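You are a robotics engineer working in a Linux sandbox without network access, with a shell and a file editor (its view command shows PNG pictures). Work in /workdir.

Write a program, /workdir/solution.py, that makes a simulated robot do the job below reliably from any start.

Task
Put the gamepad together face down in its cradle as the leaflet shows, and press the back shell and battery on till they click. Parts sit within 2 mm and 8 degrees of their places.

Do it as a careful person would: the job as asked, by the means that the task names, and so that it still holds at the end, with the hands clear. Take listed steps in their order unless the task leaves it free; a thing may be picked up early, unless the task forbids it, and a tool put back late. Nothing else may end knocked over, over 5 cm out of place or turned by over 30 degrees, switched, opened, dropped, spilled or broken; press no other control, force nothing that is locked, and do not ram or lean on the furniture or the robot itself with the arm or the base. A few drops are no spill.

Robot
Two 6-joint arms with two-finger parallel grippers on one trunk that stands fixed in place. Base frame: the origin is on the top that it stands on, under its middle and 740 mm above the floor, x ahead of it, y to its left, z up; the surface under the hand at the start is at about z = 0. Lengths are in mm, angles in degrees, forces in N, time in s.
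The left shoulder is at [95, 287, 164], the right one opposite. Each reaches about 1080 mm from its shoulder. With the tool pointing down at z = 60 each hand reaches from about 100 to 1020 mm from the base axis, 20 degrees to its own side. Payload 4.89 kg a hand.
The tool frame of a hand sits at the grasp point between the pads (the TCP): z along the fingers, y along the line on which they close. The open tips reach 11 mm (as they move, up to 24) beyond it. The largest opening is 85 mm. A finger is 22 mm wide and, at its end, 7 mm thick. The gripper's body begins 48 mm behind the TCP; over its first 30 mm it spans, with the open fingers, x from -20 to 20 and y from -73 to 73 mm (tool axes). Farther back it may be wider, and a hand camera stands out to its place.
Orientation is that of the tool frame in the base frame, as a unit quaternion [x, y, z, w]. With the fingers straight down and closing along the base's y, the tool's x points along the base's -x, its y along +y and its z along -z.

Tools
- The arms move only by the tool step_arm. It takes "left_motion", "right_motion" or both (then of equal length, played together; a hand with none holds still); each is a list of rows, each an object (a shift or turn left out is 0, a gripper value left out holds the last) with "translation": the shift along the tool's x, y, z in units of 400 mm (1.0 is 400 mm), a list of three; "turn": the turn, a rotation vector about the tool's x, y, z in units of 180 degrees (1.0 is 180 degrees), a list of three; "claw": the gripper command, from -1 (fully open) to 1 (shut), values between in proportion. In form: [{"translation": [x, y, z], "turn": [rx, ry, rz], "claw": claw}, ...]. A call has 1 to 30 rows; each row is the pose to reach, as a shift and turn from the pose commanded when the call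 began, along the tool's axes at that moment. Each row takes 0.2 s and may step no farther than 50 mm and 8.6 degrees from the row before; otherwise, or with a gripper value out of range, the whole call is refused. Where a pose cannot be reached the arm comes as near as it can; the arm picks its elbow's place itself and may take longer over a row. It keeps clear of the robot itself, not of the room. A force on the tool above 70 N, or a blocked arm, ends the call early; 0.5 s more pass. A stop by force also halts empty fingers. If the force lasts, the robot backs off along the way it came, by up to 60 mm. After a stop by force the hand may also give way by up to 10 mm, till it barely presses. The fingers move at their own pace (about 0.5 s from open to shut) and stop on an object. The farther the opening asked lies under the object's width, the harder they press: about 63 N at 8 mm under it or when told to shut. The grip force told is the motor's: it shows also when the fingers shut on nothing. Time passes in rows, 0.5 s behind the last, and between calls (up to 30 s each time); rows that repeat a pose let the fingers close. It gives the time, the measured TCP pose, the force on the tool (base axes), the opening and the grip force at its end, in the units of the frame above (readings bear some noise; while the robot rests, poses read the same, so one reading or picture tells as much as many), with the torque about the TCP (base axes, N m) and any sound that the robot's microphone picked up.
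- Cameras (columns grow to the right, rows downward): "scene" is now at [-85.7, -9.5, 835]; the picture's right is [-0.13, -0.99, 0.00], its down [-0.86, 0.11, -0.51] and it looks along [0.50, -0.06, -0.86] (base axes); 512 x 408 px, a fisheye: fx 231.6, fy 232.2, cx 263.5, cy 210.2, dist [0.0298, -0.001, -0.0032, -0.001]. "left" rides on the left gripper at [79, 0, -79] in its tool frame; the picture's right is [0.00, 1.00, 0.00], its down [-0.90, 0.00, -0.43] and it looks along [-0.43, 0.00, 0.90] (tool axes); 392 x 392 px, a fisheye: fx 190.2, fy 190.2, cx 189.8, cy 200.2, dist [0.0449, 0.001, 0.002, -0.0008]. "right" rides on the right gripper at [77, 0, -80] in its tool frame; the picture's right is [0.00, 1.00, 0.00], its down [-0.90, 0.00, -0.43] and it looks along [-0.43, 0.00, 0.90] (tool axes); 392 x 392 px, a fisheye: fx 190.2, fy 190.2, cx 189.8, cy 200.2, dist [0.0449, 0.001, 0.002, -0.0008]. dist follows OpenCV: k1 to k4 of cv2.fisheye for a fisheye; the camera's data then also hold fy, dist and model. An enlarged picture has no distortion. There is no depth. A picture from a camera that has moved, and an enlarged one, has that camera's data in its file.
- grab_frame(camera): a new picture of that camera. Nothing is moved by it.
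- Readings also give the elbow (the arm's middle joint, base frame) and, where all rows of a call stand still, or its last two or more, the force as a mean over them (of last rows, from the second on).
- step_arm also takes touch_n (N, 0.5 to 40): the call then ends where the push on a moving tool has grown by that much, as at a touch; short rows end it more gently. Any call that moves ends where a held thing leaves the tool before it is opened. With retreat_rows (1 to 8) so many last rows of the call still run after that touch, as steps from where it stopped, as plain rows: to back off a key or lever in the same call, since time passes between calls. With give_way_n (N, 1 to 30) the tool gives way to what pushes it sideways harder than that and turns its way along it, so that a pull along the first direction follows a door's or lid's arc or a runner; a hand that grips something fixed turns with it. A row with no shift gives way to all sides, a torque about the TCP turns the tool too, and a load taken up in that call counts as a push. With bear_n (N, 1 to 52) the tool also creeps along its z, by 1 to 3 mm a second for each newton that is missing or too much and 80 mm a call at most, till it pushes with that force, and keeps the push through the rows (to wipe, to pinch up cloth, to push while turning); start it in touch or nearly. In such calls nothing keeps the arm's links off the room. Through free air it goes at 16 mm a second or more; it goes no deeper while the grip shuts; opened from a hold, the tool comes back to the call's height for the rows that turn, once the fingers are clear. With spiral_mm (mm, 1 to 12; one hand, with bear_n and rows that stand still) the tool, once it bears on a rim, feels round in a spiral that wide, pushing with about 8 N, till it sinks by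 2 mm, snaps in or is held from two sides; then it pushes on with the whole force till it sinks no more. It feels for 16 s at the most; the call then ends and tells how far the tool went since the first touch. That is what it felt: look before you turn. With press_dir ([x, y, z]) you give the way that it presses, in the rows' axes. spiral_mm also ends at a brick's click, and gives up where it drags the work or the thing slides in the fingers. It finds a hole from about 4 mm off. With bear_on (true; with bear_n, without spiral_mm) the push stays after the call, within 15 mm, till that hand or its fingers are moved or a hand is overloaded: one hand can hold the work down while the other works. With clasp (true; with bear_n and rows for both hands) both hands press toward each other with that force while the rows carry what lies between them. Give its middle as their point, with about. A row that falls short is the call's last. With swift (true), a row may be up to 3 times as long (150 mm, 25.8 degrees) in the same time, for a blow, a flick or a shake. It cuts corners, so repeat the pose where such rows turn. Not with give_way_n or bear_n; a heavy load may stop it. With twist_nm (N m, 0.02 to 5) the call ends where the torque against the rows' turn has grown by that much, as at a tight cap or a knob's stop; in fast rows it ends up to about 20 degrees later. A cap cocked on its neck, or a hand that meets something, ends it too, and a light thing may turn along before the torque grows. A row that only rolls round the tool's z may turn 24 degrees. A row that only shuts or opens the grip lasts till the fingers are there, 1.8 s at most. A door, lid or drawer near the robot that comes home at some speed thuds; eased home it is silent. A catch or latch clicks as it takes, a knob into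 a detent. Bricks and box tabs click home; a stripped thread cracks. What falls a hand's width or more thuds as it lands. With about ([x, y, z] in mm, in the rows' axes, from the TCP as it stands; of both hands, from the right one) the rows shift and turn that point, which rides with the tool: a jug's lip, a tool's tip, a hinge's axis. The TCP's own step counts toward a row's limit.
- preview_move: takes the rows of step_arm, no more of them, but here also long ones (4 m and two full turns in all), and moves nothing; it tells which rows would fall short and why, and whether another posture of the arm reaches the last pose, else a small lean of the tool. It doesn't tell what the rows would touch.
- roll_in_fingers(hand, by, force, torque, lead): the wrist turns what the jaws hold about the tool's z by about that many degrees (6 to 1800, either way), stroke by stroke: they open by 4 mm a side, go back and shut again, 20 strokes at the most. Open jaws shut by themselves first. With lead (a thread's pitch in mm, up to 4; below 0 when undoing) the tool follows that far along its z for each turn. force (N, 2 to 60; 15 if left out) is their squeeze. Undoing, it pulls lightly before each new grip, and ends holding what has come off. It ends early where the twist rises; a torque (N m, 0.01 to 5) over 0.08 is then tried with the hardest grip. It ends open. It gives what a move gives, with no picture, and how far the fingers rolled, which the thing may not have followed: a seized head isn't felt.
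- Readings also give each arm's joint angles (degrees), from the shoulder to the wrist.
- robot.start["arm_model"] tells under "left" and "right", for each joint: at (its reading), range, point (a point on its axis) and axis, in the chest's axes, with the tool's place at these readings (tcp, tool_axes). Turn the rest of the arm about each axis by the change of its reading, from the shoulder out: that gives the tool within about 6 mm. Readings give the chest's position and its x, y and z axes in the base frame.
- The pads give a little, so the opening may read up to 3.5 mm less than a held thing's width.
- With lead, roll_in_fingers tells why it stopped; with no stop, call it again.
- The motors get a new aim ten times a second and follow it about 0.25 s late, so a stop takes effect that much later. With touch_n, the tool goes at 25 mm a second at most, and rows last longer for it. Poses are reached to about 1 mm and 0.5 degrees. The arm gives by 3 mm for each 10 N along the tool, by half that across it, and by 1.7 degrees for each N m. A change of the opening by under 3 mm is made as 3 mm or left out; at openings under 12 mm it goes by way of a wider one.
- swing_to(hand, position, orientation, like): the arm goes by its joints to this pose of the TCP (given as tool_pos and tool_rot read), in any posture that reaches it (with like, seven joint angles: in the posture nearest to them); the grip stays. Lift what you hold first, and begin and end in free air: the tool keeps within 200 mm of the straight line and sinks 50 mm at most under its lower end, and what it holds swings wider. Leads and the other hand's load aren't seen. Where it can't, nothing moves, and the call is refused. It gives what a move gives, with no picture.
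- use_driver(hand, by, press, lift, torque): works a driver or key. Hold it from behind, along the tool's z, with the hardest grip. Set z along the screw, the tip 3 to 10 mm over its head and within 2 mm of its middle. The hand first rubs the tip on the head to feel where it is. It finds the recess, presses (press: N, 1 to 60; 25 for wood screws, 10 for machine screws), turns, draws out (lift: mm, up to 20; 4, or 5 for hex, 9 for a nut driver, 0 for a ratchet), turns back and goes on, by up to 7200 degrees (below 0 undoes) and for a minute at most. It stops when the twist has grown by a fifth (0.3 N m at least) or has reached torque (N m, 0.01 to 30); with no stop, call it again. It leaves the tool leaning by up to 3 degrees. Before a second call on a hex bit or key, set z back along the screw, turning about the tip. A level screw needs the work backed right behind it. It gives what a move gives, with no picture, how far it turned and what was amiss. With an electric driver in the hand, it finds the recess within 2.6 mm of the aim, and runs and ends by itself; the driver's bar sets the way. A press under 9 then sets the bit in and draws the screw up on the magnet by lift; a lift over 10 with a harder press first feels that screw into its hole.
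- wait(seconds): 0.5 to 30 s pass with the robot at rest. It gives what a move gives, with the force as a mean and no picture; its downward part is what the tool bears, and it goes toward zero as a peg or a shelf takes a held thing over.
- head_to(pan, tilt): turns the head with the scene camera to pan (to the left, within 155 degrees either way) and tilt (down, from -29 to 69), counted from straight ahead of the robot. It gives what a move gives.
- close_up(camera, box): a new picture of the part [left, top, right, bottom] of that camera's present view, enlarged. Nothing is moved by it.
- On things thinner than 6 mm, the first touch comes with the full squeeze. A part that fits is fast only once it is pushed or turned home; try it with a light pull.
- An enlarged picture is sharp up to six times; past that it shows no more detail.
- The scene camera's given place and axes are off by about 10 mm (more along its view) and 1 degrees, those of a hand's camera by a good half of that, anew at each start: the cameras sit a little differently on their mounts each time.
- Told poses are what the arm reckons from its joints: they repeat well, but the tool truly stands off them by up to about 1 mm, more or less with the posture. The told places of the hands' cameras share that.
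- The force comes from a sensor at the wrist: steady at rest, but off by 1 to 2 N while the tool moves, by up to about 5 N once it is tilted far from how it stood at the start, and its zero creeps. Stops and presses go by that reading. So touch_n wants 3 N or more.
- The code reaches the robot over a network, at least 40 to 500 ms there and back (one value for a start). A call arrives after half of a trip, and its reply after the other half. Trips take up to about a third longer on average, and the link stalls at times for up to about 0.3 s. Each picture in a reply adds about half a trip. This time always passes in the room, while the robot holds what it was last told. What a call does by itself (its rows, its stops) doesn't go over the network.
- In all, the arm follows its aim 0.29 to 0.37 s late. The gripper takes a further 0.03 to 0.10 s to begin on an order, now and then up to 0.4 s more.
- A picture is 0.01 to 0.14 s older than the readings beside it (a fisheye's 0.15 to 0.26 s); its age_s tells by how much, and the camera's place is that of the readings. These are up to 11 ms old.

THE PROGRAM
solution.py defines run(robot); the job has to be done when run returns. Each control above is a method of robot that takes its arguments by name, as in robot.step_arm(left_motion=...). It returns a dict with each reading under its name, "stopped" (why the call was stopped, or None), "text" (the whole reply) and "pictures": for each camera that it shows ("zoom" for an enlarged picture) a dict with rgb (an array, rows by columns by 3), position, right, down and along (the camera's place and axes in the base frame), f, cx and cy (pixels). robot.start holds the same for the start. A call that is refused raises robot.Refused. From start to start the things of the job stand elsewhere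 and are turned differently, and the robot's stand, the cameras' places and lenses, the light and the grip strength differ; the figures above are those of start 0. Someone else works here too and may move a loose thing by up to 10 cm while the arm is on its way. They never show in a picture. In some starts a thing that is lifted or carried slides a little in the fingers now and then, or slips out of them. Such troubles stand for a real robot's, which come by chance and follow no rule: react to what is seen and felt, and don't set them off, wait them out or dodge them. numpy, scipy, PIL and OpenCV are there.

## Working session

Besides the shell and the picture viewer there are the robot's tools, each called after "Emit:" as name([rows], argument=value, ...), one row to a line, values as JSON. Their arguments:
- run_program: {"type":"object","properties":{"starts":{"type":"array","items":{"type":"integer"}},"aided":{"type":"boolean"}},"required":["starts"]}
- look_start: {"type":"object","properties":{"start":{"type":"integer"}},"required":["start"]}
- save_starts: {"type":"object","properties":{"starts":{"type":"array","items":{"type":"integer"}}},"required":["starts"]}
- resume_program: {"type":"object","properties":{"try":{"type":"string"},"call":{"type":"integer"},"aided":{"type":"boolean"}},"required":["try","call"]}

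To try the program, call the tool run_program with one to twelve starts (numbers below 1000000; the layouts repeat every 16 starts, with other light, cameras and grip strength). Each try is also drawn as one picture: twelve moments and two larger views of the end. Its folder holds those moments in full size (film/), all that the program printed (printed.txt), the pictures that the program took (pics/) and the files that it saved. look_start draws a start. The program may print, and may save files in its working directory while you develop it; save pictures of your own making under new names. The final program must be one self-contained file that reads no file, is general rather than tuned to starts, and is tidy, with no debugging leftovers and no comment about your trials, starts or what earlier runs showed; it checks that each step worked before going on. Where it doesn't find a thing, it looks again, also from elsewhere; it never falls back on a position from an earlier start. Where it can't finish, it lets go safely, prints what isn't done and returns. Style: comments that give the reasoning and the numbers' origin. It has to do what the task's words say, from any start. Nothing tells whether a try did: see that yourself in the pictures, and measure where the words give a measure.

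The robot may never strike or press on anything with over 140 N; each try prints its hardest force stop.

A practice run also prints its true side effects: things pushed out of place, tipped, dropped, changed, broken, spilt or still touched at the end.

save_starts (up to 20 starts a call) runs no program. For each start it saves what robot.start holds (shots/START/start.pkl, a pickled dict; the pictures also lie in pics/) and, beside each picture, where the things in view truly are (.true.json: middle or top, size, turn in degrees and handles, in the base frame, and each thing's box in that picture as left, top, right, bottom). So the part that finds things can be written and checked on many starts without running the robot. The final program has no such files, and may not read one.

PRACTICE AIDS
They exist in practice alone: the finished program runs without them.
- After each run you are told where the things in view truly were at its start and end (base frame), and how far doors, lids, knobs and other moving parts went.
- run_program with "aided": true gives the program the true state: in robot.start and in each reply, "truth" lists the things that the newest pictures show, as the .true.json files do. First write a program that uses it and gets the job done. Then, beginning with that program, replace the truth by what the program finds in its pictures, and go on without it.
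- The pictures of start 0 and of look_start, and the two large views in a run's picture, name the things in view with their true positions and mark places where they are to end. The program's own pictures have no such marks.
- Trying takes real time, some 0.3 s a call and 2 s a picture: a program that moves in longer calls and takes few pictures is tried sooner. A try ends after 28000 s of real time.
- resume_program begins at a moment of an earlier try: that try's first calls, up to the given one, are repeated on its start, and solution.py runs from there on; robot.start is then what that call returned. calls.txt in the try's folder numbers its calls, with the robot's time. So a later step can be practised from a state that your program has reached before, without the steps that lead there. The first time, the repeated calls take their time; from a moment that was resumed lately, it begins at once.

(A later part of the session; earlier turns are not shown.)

```bash
cd /workdir && cat src/e_bench.py
```

```text
# ---------------------------------------------------------------------------
# The bench: the cradle, the cameras' true places, and where the parts lie
# ---------------------------------------------------------------------------

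def spot_cradle(picture):
    """A rough pose of the cradle: the blue frame of its size that the picture shows in front of the leaflet."""
    low, cell = np.array([100.0, -450.0]), 2.0
    image, shown = from_above(picture, low, (480, 450), BOARD_TOP + 15, cell)
    r, g, b = np.moveaxis(image.astype(float) + 10, -1, 0)
    blue = cv2.morphologyEx((shown & (b > 1.3 * r) & (b > 1.1 * g)).astype(np.uint8), cv2.MORPH_CLOSE, np.ones((3, 3)))
    for contour in cv2.findContours(blue, cv2.RETR_EXTERNAL, cv2.CHAIN_APPROX_NONE)[0]:
        corners = cv2.boxPoints(cv2.minAreaRect(contour))[:, ::-1] * cell + low
        short, long = sorted([corners[1] - corners[0], corners[2] - corners[1]], key=np.linalg.norm)
        if 80 < np.linalg.norm(short) < 125 and 150 < np.linalg.norm(long) < 205:
            return flat(*corners.mean(0), BOARD_TOP, wrap(heading(long) + 90, 180))
    return None


def find_cradle(rig):
    arm = rig.right
    for y in (0, -130, 130):
        arm.travel(pose((380, y, 260), tool_rotation(0, 10)), 85, height=260)
        T = spot_cradle(arm.grab())
        if T is not None:
            picture = arm.zoom(apply(T, CRADLE.corners), 30)
            guesses = [T @ flat(0, 0, 0, turn + side) for turn in (-6, -3, 0, 3, 6) for side in (0, 180)]
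            return search_pose([picture], CRADLE, guesses, grid_of(20, 2, (-16, -8, 0, 8, 16)), 3.0)[0].T
    raise Failed('the cradle is not to be seen')


def calibrate(arm, T):
    """Learns the hand camera's true place from views of the cradle, whose pose it gives."""
    middle = apply(T, CRADLE.middle)
    pictures, correction = [], np.eye(4)
    for yaw, azimuth, tilt in ((0, 180, 25), (0, 0, 15), (-60, 60, 25), (60, 270, 30), (120, 250, 20), (180, 0, 30), (180, 120, 15)):
        if not arm.look_from(middle, middle + 215 * bearing(azimuth, tilt), [yaw]):
            continue
        picture = arm.zoom(apply(T, CRADLE.corners), 10)
        # Seen from each place by itself, the cradle gives the camera's place there.
        picture.camera = picture.told @ correction
        seen = search_pose([picture], CRADLE, [T], grid_of(14, 1.5, (-12, -6, 0, 6, 12)), 2.0)[0]
        seen = fit_pose([picture], CRADLE, seen.T)
        if seen.support > 0.22:
            pictures.append((picture, inv(seen.T) @ picture.camera))
            correction, T = reconcile(pictures, T)
    if len(pictures) < 4:
        raise Failed('the %s camera could not be calibrated' % arm.side)
    # Pictures hardly tell how far the camera sits behind the finger tips; a touch on the cradle's floor does.
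    floor = apply(T, [10, 0, CRADLE_FLOOR])
    yaw = yaw_and_lean(arm.pose[:3, :3])[0]
    correction, T = reconcile(pictures, T, arm.feel_height(floor, yaw + np.array([0, -40, 40, -80, 80]), 7) - CRADLE_FLOOR)
    arm.correction, T = fit_camera([picture for picture, _ in pictures], CRADLE, T, correction)
    return T


def reconcile(pictures, T, felt=None):
    """The camera's correction and the cradle's pose that best agree with where each view put the camera."""
    def misses(x):
        correction, place = pose(x[:3], rot(x[3:6])), flat(*x[6:])
        offs = [apply(picture.told @ correction @ inv(seen), CRADLE.corners[:8]) - apply(place, CRADLE.corners[:8])
                for picture, seen in pictures]
        # The mounts are told to be some 6 mm and 0.6 degrees off.
        return np.r_[np.ravel(offs), x[:3] / 6, x[3:6] / 0.6, (x[8] - BOARD_TOP) / 3 if felt is None else (x[8] - felt) / 0.01]

    x = least_squares(misses, np.r_[np.zeros(6), T[:3, 3], heading(T[:3, 0])]).x
    return pose(x[:3], rot(x[3:6])), flat(*x[6:])


def table_white(pictures):
    """The colour that the camera gives to the pale table and shells: the brighter of the greyish pixels."""
    pixels = np.vstack([picture.rgb.reshape(-1, 3) for picture in pictures]).astype(float)
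    pixels = pixels[(pixels.max(1) < 250) & (pixels.min(1) > 0.6 * pixels.max(1))]
    return np.median(pixels[pixels.sum(1) >= np.percentile(pixels.sum(1), 60)], 0)


class Terrain:
    """The heights of the things round a place."""

    CELL, HALF = 0.5, 180.0

    def __init__(self, centre, things):
        self.low = np.asarray(centre[:2]) - self.HALF
        self.height = np.zeros((int(2 * self.HALF / self.CELL),) * 2, np.float32)
        slices = []
        for solid, T in things:
            # What overhangs, like the pole's plate, is no ground.
            for outline, z0, z1, holes in (prism for prism in solid.prisms if prism[1] < 80):
                for z in [z1] if tilt_of(T) < 3 else np.linspace(z0, z1, int(z1 - z0) + 2):
                    slices.append([apply(T, np.c_[contour, np.full(len(contour), z)]) for contour in [outline, *holes]])
        for contours in sorted(slices, key=lambda contours: contours[0][:, 2].max()):
            cells = [np.round((c[:, 1::-1] - self.low[::-1]) / self.CELL * 8).astype(np.int32) for c in contours]
            cv2.fillPoly(self.height, cells, float(contours[0][:, 2].max()), shift=3)

    def cells(self, points):
        cells = np.clip((points[..., :2] - self.low) / self.CELL + 0.5, 0, len(self.height) - 1).astype(np.int32)
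        return cells[..., 0], cells[..., 1]

    def at(self, points):
        return self.height[self.cells(points)]

    def raised(self, points):
        """A copy in which the ground reaches up to these points."""
        other = copy.copy(self)
        other.height = self.height.copy()
        np.maximum.at(other.height, self.cells(points), points[:, 2])
        return other

    def widened(self, margin, higher=0.0):
        other = copy.copy(self)
        size = 2 * int(round(margin / self.CELL)) + 1
        other.height = cv2.dilate(self.height, cv2.getStructuringElement(cv2.MORPH_ELLIPSE, (size, size))) + higher
        return other

    def gaps(self, poses, points):
        """For each pose, how far these points of the posed thing stay over the ground."""
        world = points @ np.swapaxes(poses[:, :3, :3], 1, 2) + poses[:, None, :3, 3]
        return (world[..., 2] - self.at(world)).min(1)


class Sighting:
    """A part's pose, and points in the things that stand round it."""

    def __init__(self, T, clutter):
        self.T, self.clutter = T, clutter


class Bench:
    """What stands where, and the search for the parts."""

    # The middles of the survey's views from the kit board's middle, and the sides from which they
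    # are first taken: the board's edges then hide nothing that lies against them.
    SURVEY = ((25, -220, 90), (25, 10, 180), (25, 240, 90), (-225, 240, 270), (-225, 10, 90), (-225, -220, 90))
    POLE = Solid([(circle(0, 0, 49), 0, 50), (circle(0, 0, 34), 50, 500), (rectangle(-40, 78, -36, 36), 85, 110)], 20.0, 5.0)
    FOOT = Solid([(circle(0, 0, 90), 0, 25), (circle(0, 0, 68), 25, 240)], 20.0, 5.0)
    TUB = Solid([(rectangle(-122, 62, 351, 540), 0, 50)], 20.0, 5.0)    # the rag tub beside the kit board

    def __init__(self, rig):
        self.arm = rig.right
        rough = find_cradle(rig)
        rig.wall_y = rough[1, 3] - 630    # the side wall stands 330 mm from the kit board's end
        self.cradle = calibrate(self.arm, rough)
        self.board = self.cradle @ flat(65, 0, -BOARD_TOP)
        self.posts = [(self.POLE, np.eye(4)), (self.TUB, self.board)]
        self.posts += [(self.FOOT, pose(arm.chain.base)) for arm in (rig.left, rig.right)]
        self.nest = flat(0, 0, 13)                   # the face shell's pose on the cradle's ledge,
        self.shell = self.cradle @ self.nest         # and in the base frame as the arm last saw it
        self.fitted = []                             # solids in the gamepad so far, in the face shell's frame
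        self.surveys, self.views, self.vacated, self.leads, self.passed_over = 0, [], [], {}, {}

    def gamepad(self):
        return [(solid, self.shell @ T) for solid, T in self.fitted]

    def kit(self):
        return [(BOARD, self.board), (CRADLE, self.cradle)] + self.gamepad()

    def things(self):
        return self.kit() + self.posts

    def near(self, point, reach=60.0):
        """The known things that may hide something at this point."""
        return [(solid, T) for solid, T in self.things()
                if np.linalg.norm(apply(T, solid.middle) - point) < solid.radius + reach]

    def in_sight(self, eye, target):
        ring = target + np.c_[circle(0, 0, 10)[::6], np.zeros(6)]
        return not any(solid.hides(apply(inv(T), ring), apply(inv(T), eye)).any() for solid, T in self.posts)

    def survey(self):
        """Looks over the whole work place, each time from other sides."""
        shots = []
        for x, y, side in self.SURVEY:
            centre = apply(self.board, [x, y, 5])
            sides = [side + 120 * self.surveys + turn for turn in (0, 180, 90, 270)]
            if any(self.arm.look_from(centre, centre + 340 * bearing(side, 22)) for side in sides):
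                shots.append((self.arm.zoom(centre + np.c_[rectangle(-130, 130, -130, 130), np.zeros(4)]), centre))
        if not self.surveys:
            self.arm.white[:] = table_white([picture for picture, _ in shots[:3]])
        self.views = [Overhead(picture, centre, 150, self.board) for picture, centre in shots]
        self.surveys += 1
        self.vacated, self.leads = [], {}
        keep('survey', self)

    def likely_spots(self, kind):
        """Where the survey shows something like this part, the most like it first."""
        # At first the cradle is passed over; later a part may have fallen into it.
        known = self.posts + self.vacated + ([(CRADLE, self.cradle)] + self.gamepad() if self.surveys < 2 else self.gamepad()[1:])
        blur, leads = (2.0 if kind.small else 3.5), []
        for view in self.views:
            for spot in view.spots(kind, known):
                x, y, _ = apply(inv(self.board), [*spot, 0])
                if x < 170 and abs(y) < 365:
                    level = BOARD_TOP * (abs(x) < 130 and abs(y) < 300) + 0.7 * kind.stand
                    guesses = [lying_at(kind.solid, R, spot, level) for roll in kind.rolls for R in kind.attitudes(roll)]
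                    shifts = grid_of(14 if kind.small else 35, blur)
                    rough = search_pose([view.source], kind.solid, guesses, shifts, blur, colours=kind.colours)[0]
                    fit = fit_pose([view.source], kind.solid, rough.T, LYING, (3.0, 2.0, 1.0, 0.6))
                    middle = apply(fit.T, kind.solid.middle)
                    doubted = any(np.linalg.norm((middle - other)[:2]) < 12 for other in self.passed_over.get(kind, ()))
                    leads.append((judged([view.source], kind, fit).score + view.stands_alone(kind, fit.T) - 0.3 * doubted, middle))
        return spread([middle for _, middle in sorted(leads, key=lambda lead: -lead[0])], 14)

    def find(self, kind, last_seen=None):
        """Finds a loose part of this kind: where it was last seen, else by the survey, else by new ones."""
        sighting = self.examine(kind, last_seen) if last_seen is not None else None
        for search, tries in enumerate((5, 6, 8, 8, 8)):
            if sighting:
                break
            if search or not self.views or last_seen is not None:
                self.survey()
            # In the end, the spots that were passed over get a second look, from other sides.
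            if search == 3:
                self.passed_over[kind] = []
            if kind not in self.leads:
                self.leads[kind] = self.likely_spots(kind)
            leads = self.leads[kind]
            while leads and tries and not sighting:
                spot = leads.pop(0)
                if all(np.linalg.norm((apply(T, solid.middle) - spot)[:2]) > 10 for solid, T in self.vacated):
                    sighting, tries = self.examine(kind, spot), tries - 1
                    self.passed_over.setdefault(kind, []).extend([] if sighting else [spot])
        if not sighting:
            raise Lost('the %s is not to be found' % kind.name)
        self.vacated.append((kind.solid, sighting.T))
        return sighting

    def look_round(self, spot, distance, margin):
        """Pictures of the spot from three sides."""
        inward = heading(apply(self.board, [-20, -50, 0]) - spot) + 25 * (self.surveys % 3 - 1)
        pictures = []
        for side in (-80, 0, 80, 180, 130, -130, 40, -40):
            eyes = [spot + distance * bearing(inward + side, tilt) for tilt in (32, 15)]
            if any(self.in_sight(eye, spot) and self.arm.look_from(spot, eye) for eye in eyes):
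                pictures.append(self.arm.zoom(spot, margin))
                if len(pictures) == 3:
                    break
        return pictures

    def examine(self, kind, spot):
        """Looks closely whether a loose part of this kind lies at the spot."""
        radius = kind.solid.radius
        pictures = self.look_round(spot, 195 if kind.small else 260, radius + 28)
        if len(pictures) < 2:
            return None
        heights = Terrain(spot, self.things()).at(spot + grid_of(radius + 12, 2)).round()
        levels, counts = np.unique(heights[heights < 48], return_counts=True)
        levels = list(levels[counts > 0.04 * len(heights)][:4]) or [0.0]
        uneven = len(levels) > 1
        levels += [BOARD_TOP + kind.stand] * (kind.stand > 0)
        others = self.near(spot)
        fit = recognise(pictures, kind, spot, 14, levels, others)
        if fit.share < 0.55 and (uneven or fit.inside > 0.4):
            fit = max(fit, recognise(pictures, kind, spot, 14, levels, others, leaning=True), key=lambda fit: fit.score)
        note('examine', kind.name, spot.round(), '->', shown(fit.T), 'support %.2f inside %.2f score %.2f' % (fit.support, fit.inside, fit.score))
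        keep('examine', self, pictures, kind, spot, fit.T)
        fit.T = kind.upright(fit.T)
        if kind is PAD and not shows_pills(pictures, fit.T):
            fit.T = fit.T @ pose((0, 0, 2.9), rot(X, 180))
        return Sighting(fit.T, self.clutter(pictures, kind, fit.T)) if self.convincing(pictures, kind, fit, others) else None

    def convincing(self, pictures, kind, fit, others):
        """Whether the fit shows a loose part of this kind, and not one that is much like it."""
        middle = apply(fit.T, kind.solid.middle)
        # The arm's error differs from view to view, so each picture may shift the part a little.
        # Something unknown may stand before the part in one of them, so the best two count.
        share = np.mean(sorted(refit([picture], kind.solid, fit.T, doubt(0.3, 0.3), others).share for picture in pictures)[-2:])
        core = apply(fit.T, (kind.solid.middle + kind.solid.points) / 2)
        sunk = np.any([solid.contains(apply(inv(T), core)) for solid, T in self.things()], 0).mean()
        note('  share %.2f sunk %.2f' % (share, sunk))
        # Heights are seen to about a millimetre: a fit that dips deeper into the board or the table is of something flatter.
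        points = apply(inv(self.board) @ fit.T, kind.solid.points)
        dip = (BOARD_TOP * (np.abs(points[:, :2]) < BOARD.high[:2] - 2).all(1) - points[:, 2]).max()
        if share < 0.46 or fit.inside < 0.4 or sunk > 0.5 or dip > 2.2:
            return False
        if any(solid is kind.solid and np.linalg.norm(apply(T, solid.middle) - middle) < 5 for solid, T in self.gamepad()):
            return False
        if kind.solid is BUTTON and any(colour_match(pictures, other, fit.T)[0] > fit.inside for other in BUTTONS.values()):
            return False
        rivals = {MOTOR: [BUTTONS['white']], BUTTONS['white']: [MOTOR], STRIP: [MOTOR]}.get(kind, [])
        level = apply(fit.T, kind.solid.corners)[:, 2].min()
        return all(recognise(pictures, rival, middle, 8, [level], others).support < fit.support for rival in rivals)

    def clutter(self, pictures, kind, T):
        """Points round a part at which every picture shows something other than the ground or the part."""
        middle = apply(T, kind.solid.middle)
        reach = int(kind.solid.radius + 35)
        ground = BOARD_TOP * (np.abs(apply(inv(self.board), middle)[:2]) < [130, 300]).all()
        points = middle * [1, 1, 0] + grid_of(reach, 1, ground + np.array([4, 9, 14, 19]))
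        filled, empty = np.zeros(len(points), int), np.zeros(len(points), bool)
        for picture in pictures:
            view = Overhead(picture, middle, reach + 15, self.board)
            cells = view.cells(points)
            telling, foreign = view.without(view.shown, [(kind.solid, T)])[cells], view.foreign[cells]
            filled += telling & foreign
            empty |= telling & ~foreign
        return points[(filled >= 2) & ~empty] + 2 * Z

    def cleared(self):
        """The parts that have been taken since the survey and have left no bars or post behind."""
        return [(solid, T) for solid, T in self.vacated if solid not in (FACE.solid, PAD.solid, CIRCUIT.solid)]

    def loose_things(self):
        """Points over what the survey shows to lie about, as high as the tallest part."""
        cells = np.vstack([view.low + np.argwhere(view.without(view.foreign, self.cleared() + self.kit()[1:])) for view in self.views])
        return np.c_[cells, np.full(len(cells), self.cradle[2, 3] + 18)]

    def free_spots(self):
        """Places on the kit board with room to set a part down, first those that the arm reaches from all sides."""
        spots = apply(self.board, [[x, y, BOARD_TOP] for x in range(-90, 91, 15) for y in range(-90, 256, 15)])
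        room = np.full(len(spots), np.inf)
        for view in self.views:
            taken = view.without(view.odd, self.cleared())
            away = cv2.distanceTransform((~taken).astype(np.uint8), cv2.DIST_L2, 3)[view.cells(spots)]
            room = np.where(view.inside(view.project(spots)), np.minimum(room, away), room)
        merit = np.minimum(np.nan_to_num(room, posinf=0), 50) - 0.03 * np.linalg.norm((spots - OPEN_PLACE)[:, :2], axis=1)
        return spread(spots[np.argsort(-merit)], 35)[:4]
```

```bash
cd /workdir && cat src/f_grasp.py src/z_run.py
```

```text
# ---------------------------------------------------------------------------
# Choosing a grip that suits both where a part lies and where it is to go
# ---------------------------------------------------------------------------

PICK_GAPE = 7.0      # how much wider than the part the fingers come down on it,
RELEASE_GAPE = 3.5   # and how much wider they open in the shell, where there is little room
STANDOFF = 40.0      # from this far back along the fingers the hand looks once more and goes in
MAX_LEAN = 72.0      # beyond this lean the hand's back would meet the table


def box_skin(low, high, spacing):
    axes = [np.linspace(a, b, int(np.ceil((b - a) / spacing)) + 1) for a, b in zip(low, high)]
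    points = np.stack(np.meshgrid(*axes), -1).reshape(-1, 3)
    return points[((points == low) | (points == high)).any(1)]


@functools.lru_cache(maxsize=None)
def hand_skin(narrow, wide):
    """Points on the hand while its opening goes from narrow to wide: dense on the finger tips."""
    points = [box_skin(low, high, 14) for low, high in BODY_BOXES]
    for opening in (narrow, wide):
        for low, high in finger_boxes(opening):
            points.append(box_skin(low, high, 7 if high[2] > -40 else 12))
            if high[2] > 0:
                points.append(box_skin(np.r_[low[:2], high[2] - 4], high, 2))
    return np.vstack(points)


class Grasp:
    """A way to hold a part: the tool's pose in the part's frame."""

    def __init__(self, T, width, cost=0.0, rough=False):
        self.T, self.width, self.cost, self.rough = T, width, cost, rough


def grasps_of(kind, angles):
    """Grips at each of the part's pinches, with the hand turned by these angles about the line of closing."""
    sides = (0, 180) if kind.spins % 2 else (0,)
    for pinch, angle, side in itertools.product(kind.pinches, angles, sides):
        R = rot(Y, angle) @ rot(Z, side) @ DOWN
        patch, tip = pinch.patch @ R, tip_depth(pinch.width - 1)
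        wider = apply(inv(pinch.frame), kind.solid.points)
        wider = wider[np.abs(wider[:, 1]) > pinch.width / 2 + 0.6] @ R
        for depth, offset in itertools.product(kind.depths, pinch.offsets):
            origin = np.array([patch[:, 0].mean() + offset, 0, patch[:, 2].min() + depth - tip])
            spots = patch - origin
            held = spots[(np.abs(spots[:, 0]) < 10) & (spots[:, 2] <= tip)]
            in_the_way = (np.abs(wider[:, 0] - origin[0]) < 12) & (wider[:, 2] - origin[2] < tip + 0.8)
            if len(held) < 9 or np.ptp(held, axis=0).max() < 1.5 or in_the_way.any():
                continue
            # A deep hold in the pads' middle is the surest.
            cost = pinch.cost + 9 / min(depth, 7) + 0.05 * offset ** 2 + 0.2 * (1 - len(held) / len(patch))
            yield Grasp(pinch.frame @ pose(R @ origin, R), pinch.width, cost)


def rough_grasps(kind, T):
    """Grips on whatever stands out of a part as it lies at T. The squeeze may turn it, so they only serve to move it."""
    middle = apply(T, kind.solid.middle)
    points = apply(T, kind.solid.points) - middle
    tilts = [rot(Y, pitch) for pitch in (0, -20, 20, -40, 40, -55)] + [rot(X, roll) for roll in (-28, -14, 14, 28)]
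    for yaw, tilt in itertools.product(range(0, 360, 15), tilts):
        R = tool_rotation(yaw) @ tilt
        x, y, z = (points @ R).T
        for offset, depth in itertools.product((0, -3, 3, -6, 6), (3.5, 5, 7, 9, 11.5)):
            tip = z[np.abs(x - offset) < 11].min() + depth
            between, shallower = ((np.abs(x - offset) < 11) & (z < tip - less) for less in (0, 1.5))
            width = np.ptp(y[between])
            # A wedge would be squeezed out downward, and contacts at a pad's edge or askew would spin it out.
            sides = [np.c_[x, z][between & (np.abs(y - end) < 0.5) & (np.abs(x - offset) < 8)]
                     for end in (y[between].min(), y[between].max())]
            if width < 3.5 or np.ptp(y[shallower]) < width - 1.2 or not all(map(len, sides)):
                continue
            askew = np.linalg.norm(sides[0][:, None] - sides[1], axis=2).min() / width
            hold = tip - max(side[:, 1].min() for side in sides)
            if askew < 0.5:
                origin = [offset, y[between].min() + width / 2, tip - tip_depth(width - 1)]
                cost = 9 / np.clip(hold, 1, 7) + 6 * askew + 0.05 * max(np.abs(side[:, 0] - offset).min() for side in sides) ** 2
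                yield Grasp(inv(T) @ pose(middle + R @ origin, R), round(width), cost, rough=True)


def leans(poses):
    return np.degrees(np.arccos(np.clip(-poses[:, 2, 2], -1, 1)))


def lifts(ground, tools, width):
    """How far over these poses the tool has to stay for the opening fingers to touch nothing."""
    return np.maximum(0.5 - ground.gaps(tools, hand_skin(width, width + RELEASE_GAPE)), 0)


class Goal:
    """Poses that a part may be put in, the ground there, and how far over them the part may be let go."""

    def __init__(self, poses, terrain, drop, costs=0.0):
        self.poses, self.drop, self.costs = np.array(poses), drop, np.broadcast_to(costs, len(poses))
        self.tight, self.roomy = terrain.widened(0.5), terrain.widened(1.5)

    def options(self, grasp):
        """The tool's poses that put the part there in this grip, with their costs, the cheapest first."""
        tools = self.poses @ grasp.T
        k = np.nonzero(leans(tools) < MAX_LEAN)[0]
        needed = lifts(self.tight, tools[k], grasp.width)
        k, needed = k[needed <= self.drop], needed[needed <= self.drop]
        ample = np.minimum(lifts(self.roomy, tools[k], grasp.width), 8)
        costs = self.costs[k] + 0.07 * leans(tools[k]) + 0.25 * (needed + ample)
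        return [(costs[n], tools[k[n]]) for n in np.argsort(costs)]


class Transfer:
    """A grip with the tool's poses for taking the part and for putting it down, and the room under the fingers at the first."""

    def __init__(self, cost, grasp, take, room, puts):
        self.cost, self.grasp, self.take, self.room, self.puts = cost, grasp, take, room, puts


def transfers(kind, sighting, terrain, goal, present, rough=False):
    """The ways to bring the part to the goal in one grip, the best first."""
    places = np.array([sighting.T @ S for S in kind.symmetries[:1 if rough else None]])
    hard, soft = terrain.widened(1.5), terrain.raised(sighting.clutter).widened(3.0)
    level = tilt_of(sighting.T) < 5 and all(min(tilt_of(T), 180 - tilt_of(T)) < 5 for T in goal.poses)
    found = []
    angles = (0, -8, 8, -16, 16, -26, 26) if level else range(-180, 180, 10)
    for grasp in rough_grasps(kind, sighting.T) if rough else grasps_of(kind, angles):
        tools = places @ grasp.T
        # The line of closing has to be near level for both fingers to clear the ground.
        tools = tools[(leans(tools) < MAX_LEAN) & (np.abs(tools[:, 2, 1]) < 0.6)]
        skin = hand_skin(grasp.width, grasp.width + PICK_GAPE)
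        if not len(tools) or leans(goal.poses @ grasp.T).min() >= MAX_LEAN:
            continue
        rooms = hard.gaps(tools, skin)
        tools, rooms = tools[rooms > -0.3], rooms[rooms > -0.3]
        puts = goal.options(grasp) if len(tools) else []
        for tool, room, gap in zip(tools, rooms, soft.gaps(tools, skin) if puts else ()):
            turn = np.linalg.norm(rotvec(tool[:3, :3] @ present[:3, :3].T))
            # Grips in which the fingers may graze the ground come after all others.
            cost = (grasp.cost + puts[0][0] + 0.04 * leans(tool[None])[0] + np.clip(2 - gap, 0, 5) + turn / 600
                    + 10 * (room < 0.8))
            found.append(Transfer(cost, grasp, tool, room, [T for _, T in puts]))
    return sorted(found, key=lambda transfer: transfer.cost)


def rolled(*angles):
    """The attitudes of a part that is turned about its y by these angles, either way."""
    return [rot(Y, sign * angle) for angle in angles for sign in ((1, -1) if angle else (1,))]


def roomier(kind, sighting, terrain):
    """The least shift and turn about its middle that gives the fingers room to take the part from above; else None."""
    T, solid = sighting.T, kind.solid
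    middle, width, closing = apply(T, solid.middle), kind.pinches[0].width, (T @ kind.pinches[0].frame)[:3, 1]
    grip = pose(np.r_[middle[:2], apply(T, solid.corners)[:, 2].max() - 6 + tip_depth(width)], tool_rotation(heading(closing) - 90))
    fingers = hand_skin(width, width + PICK_GAPE)
    fingers, core = fingers[fingers[:, 2] > -75], solid.middle + 0.85 * (solid.corners - solid.middle)
    moves = sorted((np.r_[shift, 0, 0, turn] for shift in grid_of(28, 4) for turn in range(-90, 91, 15)),
                   key=lambda move: np.linalg.norm(move[:3]) + abs(move[5]) / 5)
    terrain = terrain.raised(sighting.clutter)
    for margin in (7.0, 4.0):
        ground = terrain.widened(margin)
        for move in moves:
            if np.linalg.norm(move[:3]) >= 4 and ground.gaps(nudged(grip, middle, move)[None], fingers)[0] > 0:
                if terrain.gaps(np.array(dragged(T, middle, move)), core).min() > -1:
                    return move
    return None


def dragged(T, pivot, move):
    """The poses of a drag: the shift comes first, to make room for the turn."""
    return [nudged(T, pivot, np.r_[move[:3] * min(1, 2.5 * k), move[3:] * k]) for k in np.linspace(0, 1, 19)[1:]]


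# ---------------------------------------------------------------------------
# The job
# ---------------------------------------------------------------------------

# The leaflet's steps in their order, each part with its seat in the face shell's frame: the seats are
# the shell's holes, rings, slots and pins. The outer button goes first, as it has the least room.
STEPS = [(FACE, flat(0, 0, 0)),
         (BUTTONS['green'], flat(6, 60.5, -2.6)), (BUTTONS['white'], flat(18, 0, -2.6)),
         (BUTTONS['orange'], flat(18.5, 48, -2.6)), (BUTTONS['blue'], flat(6, 35.5, -2.6)),
         (BUTTONS['pink'], flat(-6.5, 48, -2.6)),
         (STRIP, flat(-3, 0, -2.5)), (CROSS, flat(6, -48, -2.6)),
         (MOTOR, flat(-26.3, 52.8, 2.5)), (MOTOR, flat(-26.3, -52.8, 2.5)),
         (KEY, flat(37, 39.75, 2.5)), (KEY, flat(37, -39.75, 2.5)),
         (PAD, flat(6, 48, 10.4)), (PAD, flat(6, -48, 10.4)),
         (CIRCUIT, flat(8, 0, 15)), (BACK, flat(0, 0, 10.2)), (BATTERY, flat(12, 0, 24.4))]


def run(robot):
    np.set_printoptions(suppress=True, precision=2); note('start')
    rig, fitter, done = Rig(robot), None, 0
    try:
        # The right arm does all the work, so the left one goes out of its way.
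        rig.left.park()
        fitter = Fitter(rig)
        for kind, seat in STEPS:
            if kind in (PAD, CIRCUIT, BACK) and kind is not STEPS[done - 1][0]:
                fitter.refit_strays(STEPS[:done])
            fitter.fit(kind, seat)
            done += 1
        print('The gamepad is put together; the back shell and the battery have clicked.')
    except MISHAPS as trouble:
        note('FAILED', _tb.format_exc())
        print('Stopped: %s. Not done: %s.' % (trouble, ', '.join(kind.name for kind, _ in STEPS[done:])))
    try:
        if fitter:
            fitter.let_go_safely()
        rig.right.withdraw()
    except MISHAPS as trouble:
        print('The hand could not withdraw: %s.' % trouble)
    note('END', rig.reading['t'])
```

```bash
cd /workdir && sed -n 1,270p src/g_work.py
```

```text
# ---------------------------------------------------------------------------
# Taking parts and putting them in
# ---------------------------------------------------------------------------

CLEAR_Z = 58.0       # 7 mm over the back shell on the gamepad, and over the tub and the pole's foot
CARRY_Z = 100.0      # TCP height at which any held part is above that
# Shifts at which a part is tried in its hole, with a new look before each round. The tightest holes leave 0.3 mm a side.
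SEARCHES = [[(0, 0), (0.6, 0), (-0.6, 0), (0, 0.6), (0, -0.6)],
            [(0, 0), (0.6, 0.6), (-0.6, -0.6), (-0.6, 0.6), (0.6, -0.6)], circle(0, 0, 1.3)[::4]]


class Held:
    """A part between the fingers, with its pose in the tool's frame."""

    def __init__(self, kind, T, width):
        self.kind, self.T, self.width = kind, T, width


class Fitter:
    def __init__(self, rig):
        self.rig, self.arm = rig, rig.right
        self.bench = Bench(rig)
        self.held = None
        self.start_afresh()

    def start_afresh(self, last_seen=None):
        """Forgets what has been tried on the last part."""
        self.last_seen, self.left_at, self.shunned, self.misses, self.drags = last_seen, None, [], 0, 0

    def ground(self, kind, point):
        """What the fingers have to stay above round this point, while they hold a part of this kind."""
        return Terrain(point, self.bench.things()).widened(0, kind.berth)

    # Taking

    def choose(self, kind, sighting, goal, rough=False):
        """The best transfer that the arm can do, the route to its start and the pose at its end; else None."""
        arm, refused = self.arm, []
        terrain = Terrain(sighting.T[:3, 3], self.bench.things())
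        keep('choose', self, kind, sighting, goal.poses, arm.pose, arm.joints)
        for transfer in transfers(kind, sighting, terrain, goal, arm.pose, rough):
            if any(turn_between(transfer.take, T) < 14 and distance(transfer.take, T) < 25 for T in refused + self.shunned):
                continue
            put = next((T for T in transfer.puts[:12] if arm.can_stand(T)), None)
            if put is None:
                continue
            take = transfer.take
            route = arm.can_stand(take) and arm.plan(take @ pose(-STANDOFF * Z), [take, shifted(take, 40 * Z)],
                                                     transfer.grasp.width + PICK_GAPE, HOVER_Z)
            if route:
                note('chose', rough, 'cost %.1f w %d lean %.0f/%.0f yaw %.0f/%.0f refused %d' % (transfer.cost, transfer.grasp.width, leans(take[None])[0], leans(put[None])[0], yaw_and_lean(take[:3, :3])[0], yaw_and_lean(put[:3, :3])[0], len(refused)), apply(inv(take) @ sighting.T, kind.solid.middle).round(1))
                return transfer, route, put
            refused.append(take)
            if len(refused) > 60:
                break
        return None

    def look_again(self, kind, sighting):
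        """The part's pose as the hand sees it just before it goes in.

        The arm's own error changes with its posture, and someone may have moved the part meanwhile.
        """
        T, bench = sighting.T, self.bench
        pictures, others = [self.arm.zoom(apply(T, kind.solid.corners), 10)], bench.kit()
        ways = doubt(1.5, 2.0)
        # One picture does not tell a part's height, but the ground under it does.
        ground = bench.board[2, 3] + np.array([0, BOARD_TOP])
        gaps = apply(T, kind.solid.corners)[:, 2].min() - ground
        if np.abs(gaps).min() < 2.5:
            if tilt_of(T) < 1:
                ways = doubt(3.0, (0, 0, 4.0 * (kind is not CROSS)))
            T = shifted(T, Z * (ground[np.abs(gaps).argmin()] - apply(T, kind.solid.corners)[:, 2].min()))
            ways[2] = 0
        rough = search_pose(pictures, kind.solid, [T], grid_of(5, 0.7), 1.0, others, kind.colours)[0]
        fit = max((judged(pictures, kind, refit(pictures, kind.solid, start, ways, others)) for start in (rough.T, T)),
                  key=lambda fit: fit.score)
        note('again', (fit.T[:3, 3] - sighting.T[:3, 3]).round(2), 'turn %.1f tilt %.1f support %.2f share %.2f in %.2f' % (turn_between(fit.T, T), tilt_of(fit.T), fit.support, fit.share, fit.inside))
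        keep('again', bench, pictures, kind, sighting.T, fit.T)
        # Glare may wash the colour out of a single picture.
        if fit.share < (0.33 if fit.inside > 0.25 else 0.55):
            raise Failed('the %s is no longer where it was seen' % kind.name)
        return fit.T

    def take(self, kind, sighting, transfer, route):
        arm, width = self.arm, transfer.grasp.width
        # A grip that fails is not tried again at this place.
        self.shunned.append(transfer.take)
        self.misses += 1
        arm.go(route, width + PICK_GAPE)
        arm.anchor()
        T = self.look_again(kind, sighting)
        take = T @ inv(sighting.T) @ transfer.take
        above = take @ pose(Z * (apply(inv(take) @ T, kind.solid.corners)[:, 2].min() - tip_depth(width) - 3))
        # A thin part that lies flat offers so little that the finger tips feel for the ground first.
        feeling = kind in (PAD, CIRCUIT) and transfer.room < 1.3
        rows = straight(arm.aim, above, 4) + straight(above, take, 1.5) + feeling * straight(take, shifted(take, -3 * Z), 1)
        stopped = arm.play(rows + rows[-1:] * 2, touch_n=TOUCH_N + 1)
        off = (inv(take) @ arm.pose)[:3, 3]
        note('down', off.round(2), '%.2f' % turn_between(take, arm.pose), arm.force, stopped)
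        if off[2] < -1.2:
            raise Failed('the fingers met something beside the %s' % kind.name)
        if feeling:
            # The tips reach farther as the fingers close.
            growth = (tip_depth(width - 2) - tip_depth(width + PICK_GAPE)) * -take[2, 2]
            arm.anchor()
            arm.move(shifted(arm.aim, Z * round(growth + 0.4 * kind.berth)))
        # In a rough grip the part turns narrower as it is squeezed, so the fingers follow it.
        for further in (0, 3, 6, 9) if transfer.grasp.rough else (0,):
            arm.play([arm.aim] * 2, max(width - kind.squeeze - further, 0))
            if arm.read('grip_force') > 8:
                break
        # The fingers bring the part to their middle.
        seen = inv(arm.pose) @ T
        self.held = Held(kind, shifted(seen, Y * (inv(transfer.grasp.T) - seen)[1, 3]), width)
        note('closed', arm.opening, arm.read('grip_force'), arm.force)
        self.check_hold()
        self.shunned.pop()
        self.misses = 0
        clear = shifted(arm.aim, 12 * Z)
        arm.follow(straight(arm.aim, clear, 4) + straight(clear, shifted(clear, 28 * Z), 14))
        self.check_hold()

    def holding(self):
        # Fingers that have reached their opening with nothing between them read 0.1 to 0.3 N.
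        return self.arm.read('grip_force') > 1.2 and 2 < self.arm.opening < self.held.width + 2

    def check_hold(self):
        if not self.holding():
            note('hold', self.arm.opening, self.arm.read('grip_force'))
            raise Failed('the %s is not held as meant' % self.held.kind.name)

    def carry(self, end):
        """Carries the part low, so that it does not fall far if it slips."""
        held = self.held
        points = np.vstack([apply(held.T, held.kind.solid.corners), hand_skin(held.width, held.width)])
        hanging = max(-(points @ T[2, :3]).min() for T in (self.arm.pose, end))
        self.arm.travel(end, height=min(CLEAR_Z + hanging, CARRY_Z))
        self.check_hold()
        self.arm.anchor()

    # Putting in

    def see_held(self, pictures, height_known=False):
        """Measures how the part sits in the fingers, and gives its pose.

        One camera hardly tells a shift along the fingers from one toward itself, so the first is
        taken to be as at the grip, unless the picture shows that the part has slid.
        """
        held, tool = self.held, self.arm.pose
        expected = tool @ held.T
        fit = refit(pictures, held.kind.solid, expected, doubt((1.0, 0.5, 0.2), (1.0, 2.0, 1.0), tool[:3, :3]))
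        middle = held.kind.solid.middle
        if not height_known and (fit.support < 0.25 or np.linalg.norm(apply(fit.T, middle) - apply(expected, middle)) > 1.0):
            guesses = [tool @ nudged(held.T, apply(held.T, middle), np.r_[0, 0, 0, 0, pitch, 0]) for pitch in range(-24, 25, 6)]
            slides = np.array([[x, 0, z] for x in (-2, 0, 2) for z in range(-2, 9)]) @ tool[:3, :3].T
            ways = doubt((1.0, 0.5, 3.0), (1.0, 6.0, 1.0), tool[:3, :3])
            starts = [expected] + [rough.T for rough in search_pose(pictures, held.kind.solid, guesses, slides, 1.0)[:2]]
            fit = max((refit(pictures, held.kind.solid, T, ways) for T in starts), key=lambda fit: fit.support)
        note('held', (tool[:3, :3].T @ (apply(fit.T, middle) - apply(expected, middle))).round(2), (tool[:3, :3].T @ rotvec(fit.T[:3, :3] @ expected[:3, :3].T)).round(1), 'support %.2f share %.2f' % (fit.support, fit.share))
        if fit.support < 0.15:
            raise Failed('the %s does not show between the fingers' % held.kind.name)
        held.T = inv(tool) @ fit.T
        return fit.T

    def see_arms(self):
        """Measures how the held cross key is turned: on the table its arms lay in the shadow of its disc."""
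        arm, solid = self.arm, CROSS.solid
        picture = arm.zoom(apply(arm.pose @ self.held.T, solid.corners), 6)
        keep('arms', self, picture, arm.pose)
        T, scores = self.see_held([picture]), {}
        for turn in np.arange(-45, 45, 1.5):
            turned = T @ flat(0, 0, 0, turn)
            edges = Edges(picture, solid, turned, keep=solid.points[:, 2] < 7.5)
            if len(edges) >= 3:
                edges.match(turned, 0.5)
                scores[turn] = edges.weights @ (np.exp(-(edges.misses(turned) / 0.35) ** 2) - 0.3)
        turn = max(scores, key=scores.get, default=0.0)
        note('arms', turn, [(float(t), round(float(scores[t]), 1)) for t in sorted(scores, key=scores.get)[::-1][:8]])
        self.held.T = self.held.T @ flat(0, 0, 0, turn)

    def see_gamepad(self, pictures, hiding=()):
        """Measures where the gamepad is for the arm in its present posture.

        The cradle stands fast and always shows, so it tells the arm's error here. The shell that
        lies on top then only adds its play in the cradle, which is half a millimetre.
        """
        bench, hiding = self.bench, list(hiding)
        cradle = refit(pictures, CRADLE, bench.cradle, doubt(0.7, 0.25), bench.gamepad() + hiding)
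        if cradle.support < 0.15:
            raise Failed('the cradle does not show')
        bench.shell, fit = cradle.T @ bench.nest, cradle
        for solid, T in [(solid, T) for solid, T in bench.gamepad() if solid in (FACE.solid, BACK.solid)][-1:]:
            others = [thing for thing in bench.gamepad() if thing[0] is not solid] + hiding + [(CRADLE, cradle.T)]
            fit = fit_pose(pictures, solid, T, doubt((0.4, 0.4, 0.2), (0.05, 0.05, 0.3)), (1.0, 0.7, 0.5, 0.4), others, likely=True)
            if fit.support > 0.3:
                bench.shell = fit.T @ inv(T) @ bench.shell
                nest = inv(cradle.T) @ bench.shell
                bench.nest = flat(*np.clip(nest[:2, 3], -0.8, 0.8), bench.nest[2, 3], heading(nest[:3, 0]))
        note('gamepad', (cradle.T[:3, 3] - bench.cradle[:3, 3]).round(2), (inv(cradle.T) @ bench.shell)[:3, 3].round(2), '%.2f' % heading(bench.nest[:3, 0]), 'support %.2f %.2f' % (cradle.support, fit.support))

    def see_both(self, seat, height_known=False):
        """Pictures of the held part over its seat; gives the tool's pose that seats it."""
        arm, kind = self.arm, self.held.kind
        corners = np.vstack([apply(T, kind.solid.corners) for T in (arm.pose @ self.held.T, self.bench.shell @ seat)])
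        pictures = [arm.zoom(apply(self.bench.shell, FACE.solid.corners), 12), arm.zoom(corners, 8)]
        keep('both', self, pictures, seat, arm.pose)
        part = self.see_held(pictures[1:], height_known)
        self.see_gamepad(pictures, [(kind.solid, part)])
        return kind.nearest(self.bench.shell @ seat, part) @ inv(self.held.T)

    def lower(self, seated, start, end, touch=TOUCH_N):
        """Goes to start (mm over the seat) and feels its way down to end. Gives the height that it reached."""
        arm, solid = self.arm, self.held.kind.solid
        begin, foot = shifted(seated, Z * start), apply(self.held.T, solid.middle * [1, 1, 0])
        if arm.aim[2, 3] > begin[2, 3] + 3:
            arm.play(straight(arm.aim, shifted(begin, Z * (arm.aim[2, 3] - begin[2, 3]))))
        # The lean may lift the part's rim by 0.6 mm.
        arm.poise(begin, foot, min(2.0, 35 / solid.radius))
        note('begin', (apply(arm.pose, foot) - apply(begin, foot)).round(2), rotvec(arm.pose[:3, :3] @ begin[:3, :3].T).round(2), arm.force)
        rest = arm.force
        finish = shifted(arm.aim, Z * (seated[2, 3] + end - arm.aim[2, 3]))
        stopped = arm.play(straight(arm.aim, finish, 0.8) + [finish] * 2, touch_n=touch)
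        note('lower to %.1f:' % end, (apply(arm.pose, foot) - apply(seated, foot)).round(2), (arm.force - rest).round(1), stopped and stopped[:60])
        self.check_hold()
        return arm.pose[2, 3] - seated[2, 3]

    def feel_in(self, seated, sides):
        """Lowers the part toward its seat; where it meets a rim, it lifts and tries at each of these shifts.

        Gives how far over its seat the part is when its hole guides it; else None.
        """
        arm, kind = self.arm, self.held.kind
        lift = self.release_height(seated)
        guided = max(lift + 1.0, min(kind.drop, kind.entry - 2))
        start, touch = max(kind.entry, lift) + 2.5, TOUCH_N
        for side in sides:
            # Where the fingers have room, the part is put right down on its seat.
            height = self.lower(shifted(seated, self.bench.shell[:3, :2] @ side), start, lift if lift > 0.3 else -1.0, touch)
            if height <= guided:
                return height - lift
            # A little more force lets the slope at a hole's mouth take the part in.
            start, touch = height + 2, TOUCH_N + 2
            arm.move(shifted(arm.aim, 2 * Z))
        return None

    def release_height(self, seated):
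        """How far over its seat the part has to be let go for the fingers to have room."""
        terrain = self.ground(self.held.kind, seated[:3, 3])
        for margin in (0.5, 0.0):
            lift = lifts(terrain.widened(margin), seated[None], self.held.width)[0]
            if lift < self.held.kind.drop + 1 - 2 * margin:
                return lift
        raise Failed('the %s has shifted too far in the fingers' % self.held.kind.name)

    def put_in(self, seat, put):
        arm, kind = self.arm, self.held.kind
        hover = max(24.0, kind.entry + 20) + (0 if kind.small else 10)
        self.carry(shifted(kind.nearest(self.bench.shell @ seat, put @ self.held.T) @ inv(self.held.T), hover * Z))
        taken = self.held.T
        seated = self.see_both(seat)
        if turn_between(taken, self.held.T) > 14:
            raise Failed('the %s has slid too far in the fingers' % kind.name)
        for sides in SEARCHES:
            spare = self.feel_in(seated, sides)
            if spare is not None:
                if spare < -0.6:
                    arm.move(shifted(arm.aim, -spare * Z))
                self.let_go(RELEASE_GAPE, 30 * Z)
```

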